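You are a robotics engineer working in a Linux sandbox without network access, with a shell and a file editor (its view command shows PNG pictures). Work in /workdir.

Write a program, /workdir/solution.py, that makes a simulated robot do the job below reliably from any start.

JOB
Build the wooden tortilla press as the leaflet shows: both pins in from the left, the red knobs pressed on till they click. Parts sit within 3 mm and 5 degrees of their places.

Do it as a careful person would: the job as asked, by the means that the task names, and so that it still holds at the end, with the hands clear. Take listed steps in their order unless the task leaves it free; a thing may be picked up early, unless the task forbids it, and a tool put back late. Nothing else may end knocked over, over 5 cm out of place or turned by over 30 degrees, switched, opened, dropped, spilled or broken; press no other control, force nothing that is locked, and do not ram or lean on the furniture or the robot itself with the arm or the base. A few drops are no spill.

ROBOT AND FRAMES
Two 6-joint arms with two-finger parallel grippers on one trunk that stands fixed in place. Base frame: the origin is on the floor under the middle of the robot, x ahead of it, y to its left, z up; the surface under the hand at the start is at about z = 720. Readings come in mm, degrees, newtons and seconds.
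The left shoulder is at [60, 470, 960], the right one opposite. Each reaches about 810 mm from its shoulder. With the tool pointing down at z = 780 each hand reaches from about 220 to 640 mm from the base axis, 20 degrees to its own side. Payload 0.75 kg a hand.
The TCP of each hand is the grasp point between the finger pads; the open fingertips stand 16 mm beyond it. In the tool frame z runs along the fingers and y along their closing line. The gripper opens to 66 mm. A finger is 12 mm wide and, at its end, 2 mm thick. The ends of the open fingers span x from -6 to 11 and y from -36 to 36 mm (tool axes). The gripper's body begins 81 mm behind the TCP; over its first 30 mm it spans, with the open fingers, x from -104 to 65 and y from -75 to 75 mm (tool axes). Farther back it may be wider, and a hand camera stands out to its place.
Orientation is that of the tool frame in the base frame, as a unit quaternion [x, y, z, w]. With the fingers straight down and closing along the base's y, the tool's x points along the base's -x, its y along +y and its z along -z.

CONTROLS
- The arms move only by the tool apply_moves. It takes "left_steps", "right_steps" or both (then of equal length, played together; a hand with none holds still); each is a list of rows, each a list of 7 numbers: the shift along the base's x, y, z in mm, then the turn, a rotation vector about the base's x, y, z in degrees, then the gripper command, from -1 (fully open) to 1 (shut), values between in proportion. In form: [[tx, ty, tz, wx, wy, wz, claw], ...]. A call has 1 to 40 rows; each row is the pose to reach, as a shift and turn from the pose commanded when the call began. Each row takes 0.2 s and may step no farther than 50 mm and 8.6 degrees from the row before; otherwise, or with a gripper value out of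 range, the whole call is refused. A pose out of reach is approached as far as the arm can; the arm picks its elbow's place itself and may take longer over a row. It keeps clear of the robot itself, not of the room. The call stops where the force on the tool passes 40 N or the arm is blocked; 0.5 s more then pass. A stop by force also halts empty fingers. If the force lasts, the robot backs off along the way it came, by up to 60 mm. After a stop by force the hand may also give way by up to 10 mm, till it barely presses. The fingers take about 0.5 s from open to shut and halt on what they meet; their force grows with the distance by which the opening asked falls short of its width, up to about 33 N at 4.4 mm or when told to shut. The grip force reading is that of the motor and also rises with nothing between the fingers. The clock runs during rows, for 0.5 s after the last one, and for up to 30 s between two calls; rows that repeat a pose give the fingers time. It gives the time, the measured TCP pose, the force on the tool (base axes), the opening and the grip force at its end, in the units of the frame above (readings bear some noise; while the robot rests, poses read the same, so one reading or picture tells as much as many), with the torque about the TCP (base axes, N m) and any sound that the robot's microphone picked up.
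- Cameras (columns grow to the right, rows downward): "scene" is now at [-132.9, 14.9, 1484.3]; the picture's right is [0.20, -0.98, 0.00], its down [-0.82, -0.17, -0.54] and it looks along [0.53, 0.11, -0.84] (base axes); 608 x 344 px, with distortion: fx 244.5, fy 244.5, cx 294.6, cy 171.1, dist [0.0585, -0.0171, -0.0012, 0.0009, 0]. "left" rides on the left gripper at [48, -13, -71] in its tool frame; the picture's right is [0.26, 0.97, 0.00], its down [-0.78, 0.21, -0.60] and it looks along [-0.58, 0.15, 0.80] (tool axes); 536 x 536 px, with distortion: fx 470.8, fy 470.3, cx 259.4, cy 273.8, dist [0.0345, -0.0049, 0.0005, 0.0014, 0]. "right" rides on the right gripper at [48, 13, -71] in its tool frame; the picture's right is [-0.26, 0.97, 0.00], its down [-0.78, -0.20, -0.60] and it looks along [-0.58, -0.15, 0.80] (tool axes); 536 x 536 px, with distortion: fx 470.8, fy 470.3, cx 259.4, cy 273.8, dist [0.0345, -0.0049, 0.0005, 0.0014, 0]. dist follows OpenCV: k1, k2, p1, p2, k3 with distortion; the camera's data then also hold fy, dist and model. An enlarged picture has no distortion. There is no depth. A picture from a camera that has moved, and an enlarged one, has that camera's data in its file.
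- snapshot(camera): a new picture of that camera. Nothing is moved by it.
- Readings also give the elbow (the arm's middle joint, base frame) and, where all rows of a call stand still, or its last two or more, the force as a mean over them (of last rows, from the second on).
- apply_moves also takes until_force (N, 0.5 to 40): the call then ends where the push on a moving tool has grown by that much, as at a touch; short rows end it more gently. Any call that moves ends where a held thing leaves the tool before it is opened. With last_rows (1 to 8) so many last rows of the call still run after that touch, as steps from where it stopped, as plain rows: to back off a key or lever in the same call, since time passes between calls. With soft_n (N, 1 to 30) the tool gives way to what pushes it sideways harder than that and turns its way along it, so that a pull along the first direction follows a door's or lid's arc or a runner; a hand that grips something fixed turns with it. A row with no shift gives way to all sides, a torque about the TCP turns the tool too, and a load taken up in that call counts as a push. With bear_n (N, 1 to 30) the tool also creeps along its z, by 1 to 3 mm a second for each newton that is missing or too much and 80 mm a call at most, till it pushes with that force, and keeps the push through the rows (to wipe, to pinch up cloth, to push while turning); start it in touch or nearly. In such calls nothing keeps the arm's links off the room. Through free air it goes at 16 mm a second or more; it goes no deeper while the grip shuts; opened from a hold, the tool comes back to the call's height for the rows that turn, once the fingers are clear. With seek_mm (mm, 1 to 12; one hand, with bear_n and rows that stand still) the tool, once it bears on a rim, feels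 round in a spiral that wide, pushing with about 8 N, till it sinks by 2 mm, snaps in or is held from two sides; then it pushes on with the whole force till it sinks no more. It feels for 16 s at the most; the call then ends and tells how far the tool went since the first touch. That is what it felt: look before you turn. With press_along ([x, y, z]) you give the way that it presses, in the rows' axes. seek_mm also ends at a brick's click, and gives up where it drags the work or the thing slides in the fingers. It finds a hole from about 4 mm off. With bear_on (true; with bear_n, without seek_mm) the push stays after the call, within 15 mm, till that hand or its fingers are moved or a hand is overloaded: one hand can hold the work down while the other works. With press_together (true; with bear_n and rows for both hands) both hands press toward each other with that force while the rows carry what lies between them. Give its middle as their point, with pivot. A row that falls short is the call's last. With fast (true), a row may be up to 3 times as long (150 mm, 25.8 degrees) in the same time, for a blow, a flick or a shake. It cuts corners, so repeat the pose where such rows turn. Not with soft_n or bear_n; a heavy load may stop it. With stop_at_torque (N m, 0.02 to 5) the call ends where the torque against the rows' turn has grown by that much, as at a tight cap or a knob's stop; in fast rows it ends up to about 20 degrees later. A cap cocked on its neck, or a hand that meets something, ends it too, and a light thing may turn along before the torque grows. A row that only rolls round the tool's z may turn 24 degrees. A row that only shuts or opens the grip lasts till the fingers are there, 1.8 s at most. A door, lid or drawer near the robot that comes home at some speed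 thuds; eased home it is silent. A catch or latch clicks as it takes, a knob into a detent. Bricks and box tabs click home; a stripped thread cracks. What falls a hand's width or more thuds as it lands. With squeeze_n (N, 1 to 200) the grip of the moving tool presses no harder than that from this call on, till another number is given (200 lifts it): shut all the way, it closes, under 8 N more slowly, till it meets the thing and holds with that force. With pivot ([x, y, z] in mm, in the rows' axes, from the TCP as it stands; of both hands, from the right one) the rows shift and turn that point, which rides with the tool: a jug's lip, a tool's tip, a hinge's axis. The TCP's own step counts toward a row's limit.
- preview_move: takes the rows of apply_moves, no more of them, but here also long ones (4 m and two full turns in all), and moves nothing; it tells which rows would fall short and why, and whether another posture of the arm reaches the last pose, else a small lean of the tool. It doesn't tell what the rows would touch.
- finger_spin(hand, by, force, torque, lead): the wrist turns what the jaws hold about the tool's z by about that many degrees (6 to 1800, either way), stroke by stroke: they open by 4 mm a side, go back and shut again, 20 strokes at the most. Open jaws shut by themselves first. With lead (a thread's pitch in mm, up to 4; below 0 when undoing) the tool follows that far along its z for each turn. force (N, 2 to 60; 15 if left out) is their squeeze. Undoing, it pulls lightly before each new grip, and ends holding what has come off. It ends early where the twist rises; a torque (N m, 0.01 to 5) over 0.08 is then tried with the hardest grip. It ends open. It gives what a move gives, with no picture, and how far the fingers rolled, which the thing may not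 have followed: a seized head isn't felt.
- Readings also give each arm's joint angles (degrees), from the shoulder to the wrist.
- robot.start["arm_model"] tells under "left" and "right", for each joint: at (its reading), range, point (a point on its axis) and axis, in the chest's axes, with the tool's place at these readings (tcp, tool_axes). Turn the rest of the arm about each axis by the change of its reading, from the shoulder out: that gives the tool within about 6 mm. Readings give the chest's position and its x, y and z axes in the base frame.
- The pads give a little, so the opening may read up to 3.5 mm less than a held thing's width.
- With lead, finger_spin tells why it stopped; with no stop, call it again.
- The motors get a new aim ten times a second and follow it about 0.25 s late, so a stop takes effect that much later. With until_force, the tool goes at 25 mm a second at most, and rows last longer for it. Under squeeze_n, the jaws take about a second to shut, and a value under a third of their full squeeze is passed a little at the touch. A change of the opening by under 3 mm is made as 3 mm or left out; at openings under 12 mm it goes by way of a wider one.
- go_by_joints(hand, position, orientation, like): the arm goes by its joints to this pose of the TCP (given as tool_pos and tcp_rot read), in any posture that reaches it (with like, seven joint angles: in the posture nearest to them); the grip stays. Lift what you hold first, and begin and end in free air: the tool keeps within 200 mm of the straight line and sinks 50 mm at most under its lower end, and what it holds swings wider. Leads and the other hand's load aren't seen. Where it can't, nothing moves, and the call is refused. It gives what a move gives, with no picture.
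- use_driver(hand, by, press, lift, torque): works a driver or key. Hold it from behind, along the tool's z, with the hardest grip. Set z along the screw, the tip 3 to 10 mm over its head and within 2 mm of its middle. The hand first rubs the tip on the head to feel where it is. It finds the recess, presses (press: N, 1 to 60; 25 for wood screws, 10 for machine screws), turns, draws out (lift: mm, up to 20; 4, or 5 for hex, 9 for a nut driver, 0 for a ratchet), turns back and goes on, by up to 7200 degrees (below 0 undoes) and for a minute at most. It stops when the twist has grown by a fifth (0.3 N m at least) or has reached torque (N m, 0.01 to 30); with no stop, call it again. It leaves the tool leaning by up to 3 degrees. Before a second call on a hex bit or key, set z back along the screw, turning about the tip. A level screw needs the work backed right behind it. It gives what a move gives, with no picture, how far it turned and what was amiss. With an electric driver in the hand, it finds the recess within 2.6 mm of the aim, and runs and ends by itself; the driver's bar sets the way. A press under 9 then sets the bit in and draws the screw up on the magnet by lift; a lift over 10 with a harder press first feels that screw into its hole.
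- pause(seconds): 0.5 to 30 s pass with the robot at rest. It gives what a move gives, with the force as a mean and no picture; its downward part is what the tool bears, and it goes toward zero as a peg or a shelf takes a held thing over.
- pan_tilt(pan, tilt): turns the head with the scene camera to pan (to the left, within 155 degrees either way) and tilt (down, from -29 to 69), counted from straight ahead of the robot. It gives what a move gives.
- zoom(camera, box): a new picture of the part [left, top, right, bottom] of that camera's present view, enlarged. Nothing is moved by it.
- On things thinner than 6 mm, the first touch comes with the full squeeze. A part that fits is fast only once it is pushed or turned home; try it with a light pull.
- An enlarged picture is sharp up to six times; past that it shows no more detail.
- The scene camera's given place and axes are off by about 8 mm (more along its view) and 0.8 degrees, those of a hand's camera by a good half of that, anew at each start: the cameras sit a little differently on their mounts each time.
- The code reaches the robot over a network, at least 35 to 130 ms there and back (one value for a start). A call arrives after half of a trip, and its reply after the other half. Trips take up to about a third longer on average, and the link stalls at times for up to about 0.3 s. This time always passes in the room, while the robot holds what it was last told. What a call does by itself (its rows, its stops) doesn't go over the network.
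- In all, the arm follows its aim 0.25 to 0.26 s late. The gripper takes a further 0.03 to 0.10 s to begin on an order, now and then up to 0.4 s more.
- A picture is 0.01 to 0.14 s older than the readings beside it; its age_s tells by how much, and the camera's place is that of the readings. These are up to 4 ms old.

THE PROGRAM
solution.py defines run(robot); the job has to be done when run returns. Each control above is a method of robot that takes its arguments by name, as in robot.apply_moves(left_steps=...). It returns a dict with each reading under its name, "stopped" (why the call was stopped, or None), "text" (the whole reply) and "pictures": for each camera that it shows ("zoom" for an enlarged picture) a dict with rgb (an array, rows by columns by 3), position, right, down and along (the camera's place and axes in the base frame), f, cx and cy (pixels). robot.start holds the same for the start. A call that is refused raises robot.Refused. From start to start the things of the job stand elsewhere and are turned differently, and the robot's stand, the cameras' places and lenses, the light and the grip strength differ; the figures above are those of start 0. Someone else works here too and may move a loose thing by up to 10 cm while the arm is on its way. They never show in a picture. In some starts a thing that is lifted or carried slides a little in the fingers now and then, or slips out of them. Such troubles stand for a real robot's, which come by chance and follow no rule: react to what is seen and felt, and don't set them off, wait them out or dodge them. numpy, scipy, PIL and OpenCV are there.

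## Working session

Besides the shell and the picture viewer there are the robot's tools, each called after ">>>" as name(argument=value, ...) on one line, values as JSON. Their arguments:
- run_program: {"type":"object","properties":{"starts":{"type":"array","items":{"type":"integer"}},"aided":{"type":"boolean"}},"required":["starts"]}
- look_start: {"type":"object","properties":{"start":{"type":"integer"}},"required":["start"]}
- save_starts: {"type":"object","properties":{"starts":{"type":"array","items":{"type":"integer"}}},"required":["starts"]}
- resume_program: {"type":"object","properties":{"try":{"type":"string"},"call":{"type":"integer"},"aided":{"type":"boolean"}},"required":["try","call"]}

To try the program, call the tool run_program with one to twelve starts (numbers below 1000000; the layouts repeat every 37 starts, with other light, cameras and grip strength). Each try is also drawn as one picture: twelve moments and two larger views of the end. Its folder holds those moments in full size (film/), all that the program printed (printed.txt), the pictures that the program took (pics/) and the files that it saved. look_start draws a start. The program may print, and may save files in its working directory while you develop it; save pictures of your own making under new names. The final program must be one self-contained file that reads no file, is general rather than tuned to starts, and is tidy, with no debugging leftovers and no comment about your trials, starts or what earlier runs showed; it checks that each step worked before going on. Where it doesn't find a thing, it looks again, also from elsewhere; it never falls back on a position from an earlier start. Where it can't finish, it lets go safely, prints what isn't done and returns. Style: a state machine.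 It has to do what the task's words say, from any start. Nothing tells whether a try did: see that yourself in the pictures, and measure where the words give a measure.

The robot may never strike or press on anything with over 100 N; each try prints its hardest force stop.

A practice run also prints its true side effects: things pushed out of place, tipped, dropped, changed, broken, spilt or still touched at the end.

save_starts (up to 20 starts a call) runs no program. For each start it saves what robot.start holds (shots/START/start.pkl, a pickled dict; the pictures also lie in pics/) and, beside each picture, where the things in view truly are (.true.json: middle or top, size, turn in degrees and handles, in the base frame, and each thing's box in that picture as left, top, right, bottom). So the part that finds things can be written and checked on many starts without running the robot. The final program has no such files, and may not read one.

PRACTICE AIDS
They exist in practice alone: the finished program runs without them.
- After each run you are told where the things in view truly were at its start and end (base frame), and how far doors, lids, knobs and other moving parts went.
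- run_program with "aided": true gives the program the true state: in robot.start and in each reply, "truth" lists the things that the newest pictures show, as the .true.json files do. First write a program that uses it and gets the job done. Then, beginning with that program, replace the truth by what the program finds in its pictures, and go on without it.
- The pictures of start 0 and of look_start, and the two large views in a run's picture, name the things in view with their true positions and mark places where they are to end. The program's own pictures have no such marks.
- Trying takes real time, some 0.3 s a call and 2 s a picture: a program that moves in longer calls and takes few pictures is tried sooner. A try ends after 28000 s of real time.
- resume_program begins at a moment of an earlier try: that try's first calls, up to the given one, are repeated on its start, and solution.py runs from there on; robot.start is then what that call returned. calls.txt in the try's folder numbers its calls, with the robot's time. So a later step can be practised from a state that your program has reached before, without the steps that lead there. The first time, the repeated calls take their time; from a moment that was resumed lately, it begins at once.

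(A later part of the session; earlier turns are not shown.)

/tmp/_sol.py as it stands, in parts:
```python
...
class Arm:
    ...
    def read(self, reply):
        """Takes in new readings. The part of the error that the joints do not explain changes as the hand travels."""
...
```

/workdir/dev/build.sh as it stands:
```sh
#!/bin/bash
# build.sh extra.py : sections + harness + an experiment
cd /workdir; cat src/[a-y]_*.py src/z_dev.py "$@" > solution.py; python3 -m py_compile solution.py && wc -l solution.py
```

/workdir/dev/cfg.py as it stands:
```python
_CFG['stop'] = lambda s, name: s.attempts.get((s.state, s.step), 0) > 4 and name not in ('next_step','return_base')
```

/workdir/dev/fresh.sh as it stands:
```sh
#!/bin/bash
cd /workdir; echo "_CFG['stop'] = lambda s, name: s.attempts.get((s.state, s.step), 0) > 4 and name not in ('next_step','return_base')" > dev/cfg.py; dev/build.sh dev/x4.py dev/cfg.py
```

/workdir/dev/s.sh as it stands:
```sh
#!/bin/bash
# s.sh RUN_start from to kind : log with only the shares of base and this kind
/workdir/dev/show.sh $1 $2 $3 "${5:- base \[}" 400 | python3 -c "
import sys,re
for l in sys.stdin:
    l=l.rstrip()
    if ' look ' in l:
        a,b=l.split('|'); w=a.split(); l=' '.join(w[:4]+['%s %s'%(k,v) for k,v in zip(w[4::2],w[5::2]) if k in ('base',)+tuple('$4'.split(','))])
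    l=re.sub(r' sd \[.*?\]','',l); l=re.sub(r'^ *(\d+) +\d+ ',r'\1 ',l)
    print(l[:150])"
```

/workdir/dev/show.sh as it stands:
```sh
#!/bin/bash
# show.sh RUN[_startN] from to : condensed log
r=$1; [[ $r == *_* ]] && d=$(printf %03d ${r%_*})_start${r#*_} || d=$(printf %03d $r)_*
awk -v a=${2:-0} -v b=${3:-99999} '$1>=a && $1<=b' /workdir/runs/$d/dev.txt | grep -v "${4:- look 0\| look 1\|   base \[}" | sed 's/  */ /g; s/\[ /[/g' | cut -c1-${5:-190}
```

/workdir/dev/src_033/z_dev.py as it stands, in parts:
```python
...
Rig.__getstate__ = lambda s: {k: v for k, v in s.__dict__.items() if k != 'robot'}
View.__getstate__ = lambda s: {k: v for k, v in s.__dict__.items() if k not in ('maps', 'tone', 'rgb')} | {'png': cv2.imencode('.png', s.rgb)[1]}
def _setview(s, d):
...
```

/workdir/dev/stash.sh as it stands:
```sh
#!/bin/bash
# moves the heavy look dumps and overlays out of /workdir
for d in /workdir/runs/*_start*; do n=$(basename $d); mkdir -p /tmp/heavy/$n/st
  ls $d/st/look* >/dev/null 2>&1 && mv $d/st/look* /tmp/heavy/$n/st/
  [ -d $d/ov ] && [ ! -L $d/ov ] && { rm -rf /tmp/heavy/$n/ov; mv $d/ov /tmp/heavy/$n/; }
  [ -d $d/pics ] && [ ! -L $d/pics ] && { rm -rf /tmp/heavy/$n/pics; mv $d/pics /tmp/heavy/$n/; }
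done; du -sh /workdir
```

```bash
cd /workdir/dev; cat > undef.py <<'EOF'
"undefined and unused global names in the final program"
import ast,glob,builtins,symtable,re
src=''.join(open(f).read() for f in sorted(glob.glob('/workdir/src/[a-y]_*.py')))
top=symtable.symtable(src,'s','exec'); defined={s.get_name() for s in top.get_symbols() if s.is_assigned() or s.is_imported() or s.is_namespace()}
def walk(t):
    for s in t.get_symbols():
        if s.is_global() and s.is_referenced() and s.get_name() not in defined and not hasattr(builtins,s.get_name()): print('undefined',s.get_name(),'in',t.get_name())
        if t.get_type()=='function' and s.is_local() and s.is_assigned() and not s.is_referenced() and s.get_name()!='_' and not any(s.get_name() in [x.get_name() for x in c.get_symbols()] for c in t.get_children()): print('unused local',s.get_name(),'in',t.get_name())
    for c in t.get_children(): walk(c)
walk(top)
tree=ast.parse(src)
for name in sorted(defined|{n.name for n in ast.walk(tree) if isinstance(n,ast.FunctionDef)}):
    if len(re.findall(r'\b%s\b'%name,src))<2 and not name.startswith('__'): print('unused',name)
attrs={n.attr for n in ast.walk(tree) if isinstance(n,ast.Attribute) and isinstance(n.ctx,ast.Store)}|{n.name for n in ast.walk(tree) if isinstance(n,ast.FunctionDef)}|{t.id for c in ast.walk(tree) if isinstance(c,ast.ClassDef) for n in c.body for t in (n.targets if isinstance(n,ast.Assign) else [n.target] if isinstance(n,ast.AnnAssign) else []) if isinstance(t,ast.Name)}
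for n in ast.walk(tree):
    if isinstance(n,ast.Attribute) and isinstance(n.value,ast.Name) and n.value.id in('self','rig','bench','arm','belief') and n.attr not in attrs: print('attr?',n.value.id,n.attr,n.lineno)
print('longest line',max(map(len,src.split('\n'))),'lines',src.count('\n'))
EOF
python3 undef.py; rm -rf src_035; cp -r ../src src_035; ./fresh.sh
```

```text
unused local xx in outlines
unused local xy in outlines
unused local yy in outlines
unused local pixels in tinted
unused local steer in circling
unused local across in circling
unused local claw in rows
unused local k in send
unused local first in send
unused local poses in move
unused local tilt in guesses
unused local deviations in genexpr
unused local width in grasps
unused local cost in grasps
unused local extra in grasps
unused local variants in legs
unused local before in shove
unused local pieces in post_watcher
longest line 145 lines 2605
2738 solution.py
```

```bash
du -sh /tmp/heavy/034_start45/* /workdir/runs/034_start45; df -h /tmp /workdir | cat
```

```text
35M	/tmp/heavy/034_start45/ov
152M	/tmp/heavy/034_start45/pics
275M	/tmp/heavy/034_start45/st
20M	/workdir/runs/034_start45
Filesystem      Size  Used Avail Use% Mounted on
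/dev/vda        252G  5.1G   77G   7% /
/dev/vda        252G  5.1G   77G   7% /
```

```bash
cd /workdir; sed -i "s/cv2.imencode('.png', s.rgb)\[1\]/cv2.imencode('.jpg', s.rgb, [cv2.IMWRITE_JPEG_QUALITY, 97, cv2.IMWRITE_JPEG_SAMPLING_FACTOR, cv2.IMWRITE_JPEG_SAMPLING_FACTOR_444])[1]/" src/z_dev.py; python3 -c "
import cv2,numpy as np
print(len(cv2.imencode('.jpg', np.zeros((9,9,3),np.uint8), [cv2.IMWRITE_JPEG_QUALITY, 97, cv2.IMWRITE_JPEG_SAMPLING_FACTOR, cv2.IMWRITE_JPEG_SAMPLING_FACTOR_444])[1]))"; dev/fresh.sh; grep -c "444" solution.py; tail -3 solution.py
```

```text
636
2738 solution.py
1
    except Exception:
        import traceback; _say(traceback.format_exc()); raise
_CFG['stop'] = lambda s, name: s.attempts.get((s.state, s.step), 0) > 4 and name not in ('next_step','return_base')
```

>>> run_program(starts=[20,21,22,23,24,25,26,27,28,29], aided=false)

```text
start 20: the program ran to its end; ended at 1674 s after 1124 calls; force stops 0; side effects: none; picture: runs/035_start20/film.png
truly, at the start (base frame, mm): hinge block middle [677.0, 376.0, 758.0], turned -69.0 degrees; hinge block middle [619.0, 305.0, 758.0], turned -90.0 degrees; lever post middle [551.0, 305.0, 776.0], turned -90.0 degrees; lever post middle [485.0, 305.0, 776.0], turned -90.0 degrees; press lid middle [585.0, -320.0, 753.0], turned -90.0 degrees; pressure bar middle [585.0, 390.0, 736.0], turned -90.0 degrees; press lever middle [586.0, -185.0, 741.0], turned -90.0 degrees; steel pin middle [625.0, 194.0, 745.0], turned -2.0 degrees; steel pin middle [545.0, 194.0, 745.0], turned -2.0 degrees; red knob middle [625.0, -126.0, 743.0], turned -94.0 degrees; red knob middle [545.0, -126.0, 743.0], turned -93.0 degrees; press base middle [585.0, 10.0, 743.0], turned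 -90.0 degrees; tortilla press board middle [585.0, 10.0, 733.0], turned -90.0 degrees
truly, at the end (base frame, mm): hinge block middle [686.0, -21.0, 772.0], turned -90.0 degrees; hinge block middle [686.0, 42.0, 772.0], turned -91.0 degrees; lever post middle [487.0, 38.0, 790.0], turned -90.0 degrees; lever post middle [486.0, -17.0, 790.0], turned -91.0 degrees; press lid middle [601.0, 14.0, 781.0], turned -92.0 degrees; pressure bar middle [575.0, 14.0, 802.0], turned -93.0 degrees; press lever middle [589.0, 8.0, 821.0], turned -91.0 degrees; steel pin middle [487.0, 13.0, 820.0], turned 180.0 degrees; steel pin middle [686.0, 13.0, 784.0], turned 0.0 degrees; red knob middle [487.0, -42.0, 820.0], turned 179.0 degrees; red knob middle [685.0, -42.0, 784.0], turned 0.0 degrees; press base middle [586.0, 10.0, 743.0], turned -90.0 degrees; tortilla press board middle [586.0, 10.0, 733.0], turned -90.0 degrees; tortilla press leaflet middle [863.0, 17.0, 853.0], turned -90.0 degrees; yellow t-shirt middle [585.0, -532.0, 758.0], its own corners (two of the hem, then the upper outer ends) [[587.0, -605.0, 721.0], [577.0, -544.0, 721.0], [671.0, -477.0, 721.0], [505.0, -586.0, 721.0]], the middle of its top edge [587.0, -452.0, 732.0], 18% lying open

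start 21: the program ran to its end; ended at 1412 s after 917 calls; force stops 0; side effects: none; picture: runs/035_start21/film.png
truly, at the start (base frame, mm): hinge block middle [678.0, 350.0, 758.0], turned -40.0 degrees; hinge block middle [486.0, 246.0, 758.0], turned -154.0 degrees; lever post middle [551.0, 305.0, 776.0], turned -90.0 degrees; lever post middle [485.0, 305.0, 776.0], turned -90.0 degrees; press lid middle [586.0, -320.0, 753.0], turned -90.0 degrees; pressure bar middle [639.0, 448.0, 735.0], turned 62.0 degrees; press lever middle [586.0, -185.0, 741.0], turned -90.0 degrees; steel pin middle [625.0, 194.0, 745.0], turned -1.0 degrees; steel pin middle [545.0, 194.0, 745.0], turned -1.0 degrees; red knob middle [625.0, -125.0, 743.0], turned -91.0 degrees; red knob middle [545.0, -125.0, 743.0], turned -90.0 degrees; press base middle [585.0, 10.0, 743.0], turned -90.0 degrees; tortilla press board middle [585.0, 10.0, 733.0], turned -90.0 degrees
truly, at the end (base frame, mm): hinge block middle [686.0, -21.0, 772.0], turned -90.0 degrees; hinge block middle [686.0, 42.0, 772.0], turned 90.0 degrees; lever post middle [486.0, 38.0, 790.0], turned -91.0 degrees; lever post middle [486.0, -18.0, 790.0], turned -91.0 degrees; press lid middle [600.0, 9.0, 781.0], turned -89.0 degrees; pressure bar middle [575.0, 9.0, 802.0], turned 91.0 degrees; press lever middle [586.0, 10.0, 821.0], turned -90.0 degrees; steel pin middle [485.0, 13.0, 820.0], turned 180.0 degrees; steel pin middle [685.0, 13.0, 784.0], turned -180.0 degrees; red knob middle [485.0, -42.0, 820.0], turned 180.0 degrees; red knob middle [685.0, -43.0, 784.0], turned 0.0 degrees; yellow t-shirt middle [585.0, -532.0, 758.0], its own corners (two of the hem, then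 the upper outer ends) [[587.0, -605.0, 721.0], [577.0, -544.0, 721.0], [671.0, -477.0, 721.0], [505.0, -586.0, 721.0]], the middle of its top edge [587.0, -452.0, 732.0], 18% lying open
The tortilla press is built.

start 22: the program ran to its end; ended at 1520 s after 968 calls; force stops 0; side effects: none; picture: runs/035_start22/film.png
truly, at the start (base frame, mm): hinge block middle [697.0, 262.0, 758.0], turned 10.0 degrees; hinge block middle [582.0, 249.0, 758.0], turned 171.0 degrees; lever post middle [551.0, 305.0, 776.0], turned -90.0 degrees; lever post middle [488.0, 271.0, 776.0], turned -112.0 degrees; press lid middle [585.0, -320.0, 753.0], turned -90.0 degrees; pressure bar middle [510.0, 405.0, 736.0], turned 135.0 degrees; press lever middle [586.0, -185.0, 741.0], turned -90.0 degrees; steel pin middle [625.0, 194.0, 745.0], turned -2.0 degrees; steel pin middle [545.0, 194.0, 745.0], turned -2.0 degrees; red knob middle [625.0, -126.0, 743.0], turned -94.0 degrees; red knob middle [545.0, -126.0, 743.0], turned -93.0 degrees; press base middle [585.0, 10.0, 743.0], turned -90.0 degrees; tortilla press board middle [585.0, 10.0, 733.0], turned -90.0 degrees
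truly, at the end (base frame, mm): hinge block middle [688.0, -22.0, 772.0], turned -90.0 degrees; hinge block middle [688.0, 41.0, 772.0], turned 90.0 degrees; lever post middle [488.0, 37.0, 790.0], turned -90.0 degrees; lever post middle [488.0, -18.0, 790.0], turned -90.0 degrees; press lid middle [602.0, 10.0, 781.0], turned -91.0 degrees; pressure bar middle [577.0, 10.0, 802.0], turned 89.0 degrees; press lever middle [588.0, 9.0, 821.0], turned -90.0 degrees; steel pin middle [487.0, 12.0, 820.0], turned 180.0 degrees; steel pin middle [687.0, 12.0, 784.0], turned 0.0 degrees; red knob middle [487.0, -43.0, 820.0], turned 180.0 degrees; red knob middle [687.0, -44.0, 784.0], turned 0.0 degrees; yellow t-shirt middle [585.0, -532.0, 758.0], its own corners (two of the hem, then the upper outer ends) [[587.0, -605.0, 721.0], [577.0, -544.0, 721.0], [671.0, -477.0, 721.0], [505.0, -586.0, 721.0]], the middle of its top edge [587.0, -452.0, 732.0], 18% lying open
The tortilla press is built.

start 23: the program ran to its end; ended at 1201 s after 792 calls; force stops 0; side effects: none; picture: runs/035_start23/film.png
truly, at the start (base frame, mm): hinge block middle [647.0, 325.0, 758.0], turned 37.0 degrees; hinge block middle [569.0, 255.0, 758.0], turned -90.0 degrees; lever post middle [501.0, 255.0, 776.0], turned -90.0 degrees; lever post middle [435.0, 255.0, 776.0], turned -90.0 degrees; press lid middle [535.0, -370.0, 753.0], turned -90.0 degrees; pressure bar middle [496.0, 374.0, 736.0], turned 142.0 degrees; press lever middle [536.0, -235.0, 741.0], turned -90.0 degrees; steel pin middle [575.0, 144.0, 745.0], turned -2.0 degrees; steel pin middle [495.0, 144.0, 745.0], turned -2.0 degrees; red knob middle [575.0, -176.0, 743.0], turned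 -94.0 degrees; red knob middle [495.0, -176.0, 743.0], turned -93.0 degrees; press base middle [535.0, -40.0, 743.0], turned -90.0 degrees; tortilla press board middle [535.0, -40.0, 733.0], turned -90.0 degrees
truly, at the end (base frame, mm): hinge block middle [638.0, -9.0, 772.0], turned -90.0 degrees; hinge block middle [638.0, -72.0, 772.0], turned -90.0 degrees; lever post middle [438.0, -69.0, 790.0], turned -90.0 degrees; lever post middle [437.0, -14.0, 790.0], turned -90.0 degrees; press lid middle [553.0, -42.0, 781.0], turned -89.0 degrees; pressure bar middle [527.0, -43.0, 802.0], turned 91.0 degrees; press lever middle [539.0, -42.0, 821.0], turned -90.0 degrees; steel pin middle [437.0, -38.0, 820.0], turned -180.0 degrees; steel pin middle [637.0, -38.0, 784.0], turned 0.0 degrees; red knob middle [438.0, -94.0, 820.0], turned -180.0 degrees; red knob middle [637.0, -93.0, 784.0], turned -180.0 degrees; yellow t-shirt middle [535.0, -582.0, 758.0], its own corners (two of the hem, then the upper outer ends) [[537.0, -655.0, 721.0], [527.0, -594.0, 721.0], [621.0, -527.0, 721.0], [455.0, -636.0, 721.0]], the middle of its top edge [537.0, -502.0, 732.0], 18% lying open
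The tortilla press is built.

start 24: the program ran to its end; ended at 1276 s after 830 calls; force stops 0; side effects: none; picture: runs/035_start24/film.png
truly, at the start (base frame, mm): hinge block middle [709.0, 337.0, 736.0], turned -78.0 degrees; hinge block middle [569.0, 255.0, 758.0], turned -90.0 degrees; lever post middle [501.0, 255.0, 776.0], turned -90.0 degrees; lever post middle [435.0, 255.0, 776.0], turned -90.0 degrees; press lid middle [535.0, -370.0, 753.0], turned -90.0 degrees; pressure bar middle [434.0, 330.0, 736.0], turned -116.0 degrees; press lever middle [536.0, -235.0, 741.0], turned -90.0 degrees; steel pin middle [575.0, 144.0, 745.0], turned -2.0 degrees; steel pin middle [495.0, 144.0, 745.0], turned -2.0 degrees; red knob middle [575.0, -176.0, 743.0], turned -91.0 degrees; red knob middle [495.0, -175.0, 743.0], turned -90.0 degrees; press base middle [535.0, -40.0, 743.0], turned -90.0 degrees; tortilla press board middle [535.0, -40.0, 733.0], turned -90.0 degrees
truly, at the end (base frame, mm): hinge block middle [638.0, -9.0, 772.0], turned -90.0 degrees; hinge block middle [638.0, -72.0, 772.0], turned -90.0 degrees; lever post middle [438.0, -67.0, 790.0], turned -90.0 degrees; lever post middle [438.0, -12.0, 790.0], turned -90.0 degrees; press lid middle [552.0, -41.0, 781.0], turned -90.0 degrees; pressure bar middle [526.0, -41.0, 802.0], turned 90.0 degrees; press lever middle [538.0, -41.0, 821.0], turned -91.0 degrees; steel pin middle [437.0, -37.0, 820.0], turned -180.0 degrees; steel pin middle [637.0, -37.0, 784.0], turned -180.0 degrees; red knob middle [437.0, -92.0, 820.0], turned -180.0 degrees; red knob middle [637.0, -93.0, 784.0], turned 0.0 degrees; yellow t-shirt middle [535.0, -582.0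, 758.0], its own corners (two of the hem, then the upper outer ends) [[537.0, -655.0, 721.0], [527.0, -594.0, 721.0], [621.0, -527.0, 721.0], [455.0, -636.0, 721.0]], the middle of its top edge [537.0, -502.0, 732.0], 18% lying open
The tortilla press is built.

start 25: the program ran to its end; ended at 1902 s after 1295 calls; force stops 1, the hardest at 40 N; side effects: none; picture: runs/035_start25/film.png
truly, at the start (base frame, mm): hinge block middle [634.0, 428.0, 758.0], turned 138.0 degrees; hinge block middle [619.0, 305.0, 758.0], turned -90.0 degrees; lever post middle [551.0, 305.0, 776.0], turned -90.0 degrees; lever post middle [486.0, 238.0, 776.0], turned 178.0 degrees; press lid middle [586.0, -320.0, 753.0], turned -90.0 degrees; pressure bar middle [499.0, 422.0, 736.0], turned 173.0 degrees; press lever middle [586.0, -185.0, 741.0], turned -90.0 degrees; steel pin middle [625.0, 194.0, 745.0], turned -2.0 degrees; steel pin middle [545.0, 194.0, 745.0], turned -2.0 degrees; red knob middle [625.0, -125.0, 743.0], turned -94.0 degrees; red knob middle [545.0, -125.0, 743.0], turned -93.0 degrees; yellow t-shirt middle [585.0, -532.0, 758.0], its own corners (two of the hem, then the upper outer ends) [[587.0, -605.0, 721.0], [577.0, -544.0, 721.0], [671.0, -477.0, 721.0], [505.0, -586.0, 721.0]], the middle of its top edge [587.0, -452.0, 732.0], 18% lying open; press base middle [585.0, 10.0, 743.0], turned -90.0 degrees; tortilla press board middle [585.0, 10.0, 733.0], turned -90.0 degrees
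truly, at the end (base frame, mm): hinge block middle [687.0, -19.0, 772.0], turned 91.0 degrees; hinge block middle [687.0, 44.0, 772.0], turned -90.0 degrees; lever post middle [487.0, 40.0, 790.0], turned -90.0 degrees; lever post middle [488.0, -15.0, 790.0], turned 89.0 degrees; press lid middle [602.0, 12.0, 781.0], turned -90.0 degrees; pressure bar middle [577.0, 13.0, 802.0], turned 90.0 degrees; press lever middle [589.0, 14.0, 821.0], turned -90.0 degrees; steel pin middle [488.0, 15.0, 820.0], turned -180.0 degrees; steel pin middle [687.0, 15.0, 784.0], turned 0.0 degrees; red knob middle [488.0, -40.0, 820.0], turned 1.0 degrees; red knob middle [687.0, -40.0, 784.0], turned 0.0 degrees; yellow t-shirt middle [585.0, -532.0, 758.0], its own corners (two of the hem, then the upper outer ends) [[587.0, -605.0, 721.0], [577.0, -544.0, 721.0], [671.0, -477.0, 721.0], [505.0, -586.0, 721.0]], the middle of its top edge [587.0, -452.0, 732.0], 18% lying open
The tortilla press is built.

start 26: the program ran to its end; ended at 1680 s after 1092 calls; force stops 0; side effects: none; picture: runs/035_start26/film.png
truly, at the start (base frame, mm): hinge block middle [616.0, 425.0, 758.0], turned 70.0 degrees; hinge block middle [619.0, 305.0, 758.0], turned -90.0 degrees; lever post middle [493.0, 248.0, 776.0], turned -98.0 degrees; lever post middle [485.0, 305.0, 776.0], turned -90.0 degrees; press lid middle [586.0, -320.0, 753.0], turned -90.0 degrees; pressure bar middle [510.0, 425.0, 736.0], turned -100.0 degrees; press lever middle [586.0, -185.0, 741.0], turned -90.0 degrees; steel pin middle [625.0, 194.0, 745.0], turned -2.0 degrees; steel pin middle [545.0, 194.0, 745.0], turned -2.0 degrees; red knob middle [625.0, -125.0, 743.0],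 turned -94.0 degrees; red knob middle [545.0, -125.0, 743.0], turned -93.0 degrees; press base middle [585.0, 10.0, 743.0], turned -90.0 degrees; tortilla press board middle [585.0, 10.0, 733.0], turned -90.0 degrees
truly, at the end (base frame, mm): hinge block middle [687.0, -21.0, 772.0], turned -90.0 degrees; hinge block middle [687.0, 42.0, 772.0], turned -90.0 degrees; lever post middle [488.0, 37.0, 790.0], turned -90.0 degrees; lever post middle [488.0, -17.0, 790.0], turned -90.0 degrees; press lid middle [602.0, 10.0, 781.0], turned -90.0 degrees; pressure bar middle [577.0, 11.0, 802.0], turned -90.0 degrees; press lever middle [589.0, 9.0, 821.0], turned -91.0 degrees; steel pin middle [488.0, 13.0, 820.0], turned 0.0 degrees; steel pin middle [687.0, 13.0, 784.0], turned 0.0 degrees; red knob middle [487.0, -43.0, 820.0], turned 180.0 degrees; red knob middle [687.0, -43.0, 784.0], turned -180.0 degrees; yellow t-shirt middle [585.0, -532.0, 758.0], its own corners (two of the hem, then the upper outer ends) [[587.0, -605.0, 721.0], [577.0, -544.0, 721.0], [671.0, -477.0, 721.0], [505.0, -586.0, 721.0]], the middle of its top edge [587.0, -452.0, 732.0], 18% lying open
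The tortilla press is built.

start 27: the program ran to its end; ended at 1337 s after 855 calls; force stops 0; side effects: none; picture: runs/035_start27/film.png
truly, at the start (base frame, mm): hinge block middle [719.0, 281.0, 736.0], turned 63.0 degrees; hinge block middle [569.0, 255.0, 758.0], turned -90.0 degrees; lever post middle [501.0, 255.0, 776.0], turned -90.0 degrees; lever post middle [446.0, 217.0, 776.0], turned 17.0 degrees; press lid middle [535.0, -370.0, 753.0], turned -90.0 degrees; pressure bar middle [443.0, 394.0, 735.0], turned -155.0 degrees; press lever middle [536.0, -235.0, 741.0], turned -90.0 degrees; steel pin middle [575.0, 144.0, 745.0], turned -1.0 degrees; steel pin middle [495.0, 144.0, 745.0], turned -1.0 degrees; red knob middle [575.0, -176.0, 743.0], turned -91.0 degrees; red knob middle [495.0, -175.0, 743.0], turned -90.0 degrees; press base middle [535.0, -40.0, 743.0], turned -90.0 degrees; tortilla press board middle [535.0, -40.0, 733.0], turned -90.0 degrees
truly, at the end (base frame, mm): hinge block middle [638.0, -10.0, 772.0], turned 90.0 degrees; hinge block middle [638.0, -73.0, 772.0], turned -90.0 degrees; lever post middle [438.0, -13.0, 790.0], turned -90.0 degrees; lever post middle [438.0, -68.0, 790.0], turned -91.0 degrees; press lid middle [552.0, -42.0, 781.0], turned -90.0 degrees; pressure bar middle [527.0, -42.0, 802.0], turned 89.0 degrees; press lever middle [540.0, -42.0, 821.0], turned -91.0 degrees; steel pin middle [438.0, -38.0, 820.0], turned 180.0 degrees; steel pin middle [637.0, -39.0, 784.0], turned 0.0 degrees; red knob middle [438.0, -94.0, 820.0], turned 180.0 degrees; red knob middle [637.0, -94.0, 784.0], turned 180.0 degrees; yellow t-shirt middle [535.0, -582.0, 758.0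], its own corners (two of the hem, then the upper outer ends) [[537.0, -655.0, 721.0], [527.0, -594.0, 721.0], [621.0, -527.0, 721.0], [455.0, -636.0, 721.0]], the middle of its top edge [537.0, -502.0, 732.0], 18% lying open
The tortilla press is built.

start 28: the program ran to its end; ended at 1211 s after 773 calls; force stops 0; side effects: none; picture: runs/035_start28/film.png
truly, at the start (base frame, mm): hinge block middle [685.0, 337.0, 749.0], turned 24.0 degrees; hinge block middle [569.0, 255.0, 758.0], turned -90.0 degrees; lever post middle [501.0, 255.0, 776.0], turned -90.0 degrees; lever post middle [439.0, 221.0, 776.0], turned 39.0 degrees; press lid middle [535.0, -370.0, 753.0], turned -90.0 degrees; pressure bar middle [602.0, 323.0, 736.0], turned 57.0 degrees; press lever middle [536.0, -235.0, 741.0], turned -90.0 degrees; steel pin middle [575.0, 144.0, 745.0], turned -2.0 degrees; steel pin middle [495.0, 144.0, 745.0], turned -2.0 degrees; red knob middle [575.0, -176.0, 743.0], turned -94.0 degrees; red knob middle [495.0, -176.0, 743.0], turned -93.0 degrees; press base middle [535.0, -40.0, 743.0], turned -90.0 degrees; tortilla press board middle [535.0, -40.0, 733.0], turned -90.0 degrees
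truly, at the end (base frame, mm): hinge block middle [638.0, -9.0, 772.0], turned -90.0 degrees; hinge block middle [638.0, -72.0, 772.0], turned -90.0 degrees; lever post middle [438.0, -68.0, 790.0], turned -91.0 degrees; lever post middle [438.0, -13.0, 790.0], turned -90.0 degrees; press lid middle [553.0, -41.0, 781.0], turned -90.0 degrees; pressure bar middle [528.0, -41.0, 802.0], turned 91.0 degrees; press lever middle [539.0, -42.0, 821.0], turned -91.0 degrees; steel pin middle [438.0, -38.0, 820.0], turned 180.0 degrees; steel pin middle [637.0, -38.0, 784.0], turned 0.0 degrees; red knob middle [437.0, -93.0, 820.0], turned 180.0 degrees; red knob middle [637.0, -93.0, 784.0], turned 0.0 degrees; yellow t-shirt middle [535.0, -582.0, 758.0], its own corners (two of the hem, then the upper outer ends) [[537.0, -655.0, 721.0], [527.0, -594.0, 721.0], [621.0, -527.0, 721.0], [455.0, -636.0, 721.0]], the middle of its top edge [537.0, -502.0, 732.0], 18% lying open
The tortilla press is built.

start 29: the program ran to its end; ended at 1185 s after 778 calls; force stops 0; side effects: none; picture: runs/035_start29/film.png
truly, at the start (base frame, mm): hinge block middle [682.0, 385.0, 749.0], turned 176.0 degrees; hinge block middle [569.0, 255.0, 758.0], turned -90.0 degrees; lever post middle [501.0, 255.0, 776.0], turned -90.0 degrees; lever post middle [450.0, 217.0, 776.0], turned 140.0 degrees; press lid middle [535.0, -370.0, 753.0], turned -90.0 degrees; pressure bar middle [518.0, 382.0, 736.0], turned 80.0 degrees; press lever middle [536.0, -235.0, 741.0], turned -90.0 degrees; steel pin middle [575.0, 144.0, 745.0], turned -2.0 degrees; steel pin middle [495.0, 144.0, 745.0], turned -2.0 degrees; red knob middle [575.0, -176.0, 743.0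], turned -94.0 degrees; red knob middle [495.0, -176.0, 743.0], turned -93.0 degrees; press base middle [535.0, -40.0, 743.0], turned -90.0 degrees; tortilla press board middle [535.0, -40.0, 733.0], turned -90.0 degrees
truly, at the end (base frame, mm): hinge block middle [637.0, -9.0, 772.0], turned 90.0 degrees; hinge block middle [638.0, -72.0, 772.0], turned -90.0 degrees; lever post middle [437.0, -68.0, 790.0], turned -90.0 degrees; lever post middle [437.0, -13.0, 790.0], turned 90.0 degrees; press lid middle [552.0, -41.0, 781.0], turned -90.0 degrees; pressure bar middle [527.0, -42.0, 802.0], turned 90.0 degrees; press lever middle [538.0, -41.0, 821.0], turned -90.0 degrees; steel pin middle [437.0, -38.0, 820.0], turned 180.0 degrees; steel pin middle [637.0, -37.0, 784.0], turned 0.0 degrees; red knob middle [437.0, -93.0, 820.0], turned 180.0 degrees; red knob middle [638.0, -93.0, 784.0], turned 0.0 degrees; yellow t-shirt middle [535.0, -582.0, 758.0], its own corners (two of the hem, then the upper outer ends) [[537.0, -655.0, 721.0], [527.0, -594.0, 721.0], [621.0, -527.0, 721.0], [455.0, -636.0, 721.0]], the middle of its top edge [537.0, -502.0, 732.0], 18% lying open
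The tortilla press is built.
```

```bash
cd /workdir; ls runs | tail -12; du -sh /workdir; dev/stash.sh; for s in 20 21 22 23 24 25 26 27 28 29; do echo "== $s"; cat runs/035_start$s/printed.txt; grep -h "TROUBLE\|STOP\|stopped by" runs/035_start$s/dev.txt | cut -c1-170; done
```

```text
034_start78
034_start79
035_start20
035_start21
035_start22
035_start23
035_start24
035_start25
035_start26
035_start27
035_start28
035_start29
2.7G	/workdir
464M	/workdir
== 20
1124  1674 stopped by request
== 21
The tortilla press is built.
== 22
The tortilla press is built.
== 23
The tortilla press is built.
== 24
The tortilla press is built.
== 25
The tortilla press is built.
 678  1006 STOP stopped in row 5 (right hand): the force on the tool passed its limit at 40 N (the readings are from after the stop); the commanded pose is now the me
== 26
The tortilla press is built.
== 27
The tortilla press is built.
== 28
The tortilla press is built.
== 29
The tortilla press is built.
```

```bash
cd /workdir/dev; grep -h "=====" ../runs/035_start20/dev.txt | tail -14 | cut -c1-80; n=$(grep "===== true_up" ../runs/035_start20/dev.txt | head -1 | awk '{print $1}'); ./s.sh 35_20 $n 9999 lid,bar,lever " base \[\|placed .*block\|placed .*post\|placed .*knob" | cut -c1-140 | head -120
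```

```text
 637   896 ===== mate lever knob 1 cpu 186
 687   955 ===== next_step lever knob 1 cpu 199
 687   955 ===== return_base lever knob 1 cpu 199
 726  1041 ===== return_base lever knob 2 cpu 219
 783  1154 ===== return_base lever knob 3 cpu 244
 835  1232 ===== return_base lever knob 4 cpu 255
 910  1343 ===== return_base lever knob 5 cpu 270
 947  1403 ===== return_base lever knob 6 cpu 280
 993  1486 ===== return_base lever knob 7 cpu 297
 999  1509 ===== true_up lever knob 1 cpu 299
1033  1545 ===== true_up lever knob 2 cpu 310
1057  1584 ===== true_up lever knob 3 cpu 315
1095  1628 ===== true_up lever knob 4 cpu 327
1124  1674 ===== true_up lever knob 5 cpu 332
999 look 0999_190 base 0.89 lid 0.93 lever 0.88 bar 0.82
999 ===== true_up lever knob 1 cpu 299
999 placed lid [14.4 1.9 0.3] [0.1 -0.1 -1.1] misfit [0.7 1.6 1.1]
999 placed hinge pin [99.5 43. 27.5] [-0. 0. -0.] misfit [0.5 0.6 0. ]
999 placed pressure bar [-10.4 2.5 45.4] [-0.4 0.6 -1. ] misfit [-0.1 0.4 1.3]
999 placed lever [0.7 4.3 64.6] [0.3 -0.1 2.6] misfit [-0.8 0.5 2.6]
999 placed lever pin [-100.5 44.3 64.8] [-0.2 -0. 0.1] misfit [1.8 0.4 0.2]
1000 look 1000_191
1001 look 1001_192 base 0.90 lid 0.94 lever 0.87 bar 0.87
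1002 look 1002_193 base 0.89 lid 0.90 lever 0.87 bar 0.91
1003 look 1003_194 base 0.89 lid 0.90 lever 0.87 bar 0.88
1004 travel l [539.2 100.8 806.7] miss 5.2 0.4 q [27. 44. 81. 58. 38. -17.]
1006 look 1006_195 base 0.90 lid 0.91 lever 0.80 bar 0.95
1009 settle l 2 calls miss [0.5 0.1 0.7] ang 0.3 F [-14.6 6.1 6.3]
1011 look 1011_196 base 0.90 lid 0.90 lever 0.89 bar 0.91
1013 press 2 calls l miss [-1.5 -0.2 -1.1] F [0.3 2.8 -1.4]
1014 look 1014_197
1016 look 1016_198 base 0.90 lid 0.91 lever 0.86 bar 0.93
1019 press 3 calls l miss [0.5 1.7 -1.2] F [-2.9 3.2 3.4]
1020 look 1020_199
1022 look 1022_200 base 0.90 lid 0.88 lever 0.86 bar 0.92
1025 press 3 calls l miss [-0.4 0.9 -0.6] F [-1. 1.9 -2.4]
1026 look 1026_201
1028 look 1028_202 base 0.87 lid 0.92 lever 0.92 bar 0.82
1029 press 1 calls l miss [-0.4 -0. -0.5] F [-5.6 5.8 5.1]
1030 look 1030_203
1032 look 1032_204 base 0.91 lid 0.93 lever 0.95 bar 0.78
1033 ===== true_up lever knob 2 cpu 310
1033 placed lid [15.1 0.1 0.1] [0. -0.2 1.2] misfit [-0. 0.4 1.2]
1033 placed hinge pin [99.2 45.2 27.7] [-0. 0. 0.1] misfit [2.7 0.6 0.1]
1033 placed pressure bar [-10. 0. 44.2] [1. -0.1 0.8] misfit [-1. 0.4 1.3]
1033 placed lever [1.6 2.7 64.2] [-0.2 -0.1 2. ] misfit [-0.9 1.4 2. ]
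1033 placed lever pin [-100.1 44.4 64.1] [-0.1 -0. 0.1] misfit [1.9 0.7 0.2]
1034 travel l [326.8 468.4 980.6] miss 6.9 1.4 q [0. -16. 120. -1. 75. 0.]
1035 look 1035_205
1036 look 1036_206 base 0.92 lid 0.94 lever 0.94 bar 0.87
1037 look 1037_207 base 0.92 lid 0.93 lever 0.96 bar 0.85
1038 look 1038_208 base 0.91 lid 0.96 lever 0.94 bar 0.82
1039 travel l [533. 5.9 844.4] miss 9.1 1.0 q [56. 55. 52. -47. 55. -103.]
1041 look 1041_209 base 0.94 lid 0.97 lever 0.88 bar 0.95
1045 settle l 4 calls miss [-0.1 -0.1 -1.4] ang 1.1 F [15.5 -24.2 -5.4]
1049 settle l 3 calls miss [0.2 -0.8 0.4] ang 0.4 F [15.8 -23.6 -7.8]
1051 look 1051_210 base 0.90 lid 0.84 lever 0.86 bar 0.72
1054 settle l 3 calls miss [1.1 -0.6 1.8] ang 0.2 F [-7.2 7.3 2.5]
1055 grip l 23 -> 23.8
1056 grip l 38 -> 37.9
1057 ===== true_up lever knob 3 cpu 315
1057 placed lid [15.3 -1.4 -0. ] [-0.1 -0.2 0.7] misfit [-0. 0.5 0.7]
1057 placed hinge pin [99.4 44. 27.5] [0. 0. 0.] misfit [1.5 0.8 0. ]
1057 placed pressure bar [-10.5 -1.6 45.3] [-0.9 0.1 0.3] misfit [0.2 0.6 0.9]
1057 placed lever [1.4 1.8 64.1] [0.3 0. 1.4] misfit [-0.1 0.5 1.5]
1057 placed lever pin [-99.7 44.1 64. ] [-0. 0. 0.1] misfit [1.6 0.5 0.1]
1058 travel l [327.5 468.6 981.1] miss 7.3 1.7 q [0. -16. 120. -2. 75. 1.]
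1059 look 1059_211
1060 look 1060_212 base 0.91 lid 0.96 lever 0.90 bar 0.73
1061 look 1061_213 base 0.92 lid 0.95 lever 0.93 bar 0.80
1062 look 1062_214 base 0.92 lid 0.94 lever 0.93 bar 0.80
1063 travel r [534.8 -93.2 808. ] miss 4.6 0.2 q [25. 45. 88. 91. 38. -21.]
1065 look 1065_215 base 0.92 lid 0.93 lever 0.86 bar 0.88
1067 settle r 1 calls miss [-0.7 0.1 -0. ] ang 0.5 F [-12.1 -5.9 8.7]
1069 look 1069_216 base 0.93 lid 0.97 lever 0.96 bar 0.84
1070 press 1 calls r miss [-0.7 0.3 0.4] F [-12.7 -7.4 7.5]
1071 look 1071_217
1073 look 1073_218 base 0.93 lid 0.95 lever 0.93 bar 0.80
1077 press 4 calls r miss [-2.1 -3.5 -4.2] F [-4.1 -3.9 -2.8]
1078 look 1078_219
1080 look 1080_220 base 0.89 lid 0.92 lever 0.87 bar 0.89
1081 press 1 calls r miss [-1.9 -0.1 1.1] F [-14.4 -7.5 7.6]
1082 look 1082_221
1084 look 1084_222 base 0.89 lid 0.93 lever 0.86 bar 0.91
1087 press 3 calls r miss [-1.2 -1. -0.4] F [-4.4 -3.1 -3. ]
1088 look 1088_223
1090 look 1090_224 base 0.87 lid 0.91 lever 0.86 bar 0.85
1091 press 1 calls r miss [-1.7 0.2 0.6] F [-15.2 -8.2 7.6]
1092 look 1092_225
1094 look 1094_226 base 0.89 lid 0.93 lever 0.85 bar 0.88
1095 ===== true_up lever knob 4 cpu 327
1095 placed lid [15.7 2.2 -0.2] [-0.3 -0.2 -2.8] misfit [-0.3 0.6 2.8]
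1095 placed hinge pin [99.7 41.7 27.6] [0.1 0. -0. ] misfit [-0.8 0.7 0.1]
1095 placed pressure bar [-11.5 -0.4 45.7] [-1. 1. 1.9] misfit [0.9 4.4 2.3]
1095 placed lever [1.5 4.5 64.2] [-0.3 -0.1 2. ] misfit [-1.7 1.9 2.1]
1095 placed lever pin [-100.3 44.9 64.7] [-0. 0. -0.] misfit [2.4 0.8 0. ]
1096 travel r [327.7 -471.3 979.5] miss 5.8 1.5 q [-1. -16. 120. 4. 73. -6.]
1097 look 1097_227
1098 look 1098_228 base 0.88 lid 0.92 lever 0.88 bar 0.84
1099 look 1099_229 base 0.93 lid 0.92 lever 0.90 bar 0.94
1100 look 1100_230 base 0.92 lid 0.91 lever 0.85 bar 0.95
1101 travel l [534.7 7.9 842.5] miss 10.3 1.0 q [56. 56. 51. -48. 56. -101.]
1103 look 1103_231 base 0.88 lid 0.92 lever 0.55 bar 0.89
1106 settle l 3 calls miss [-0.2 -0.2 -1.3] ang 0.5 F [-11.8 17.3 -0.9]
1116 settle l 9 calls miss [1.2 -1.4 3.4] ang 0.4 F [4.3 -5.7 2.4]
1118 look 1118_232 base 0.92 lid 0.91 lever 0.97 bar 0.61
1121 settle l 3 calls miss [-1.4 0.9 -1.7] ang 0.5 F [3.8 -4.6 -6.6]
1122 grip l 23 -> 23.8
1123 grip l 38 -> 37.8
1124 ===== true_up lever knob 5 cpu 332
1124 placed lid [15.3 3.5 -0. ] [-0.2 -0.2 -2.3] misfit [0. 0.4 2.3]
1124 placed hinge pin [99.5 44. 27.6] [0.2 0. -0.1] misfit [1.5 1. 0.2]
1124 placed pressure bar [-10.6 4.4 45.2] [-0.1 -0. -2.6] misfit [0.1 0.7 2.6]
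1124 placed lever [2.2 5.1 64.1] [-0.2 1. 2.6] misfit [-0.1 1.2 2.8]
1124 placed lever pin [-99.6 44.5 64.5] [-0. 0. 0.] misfit [2. 0.6 0. ]
1124 stopped by request
```

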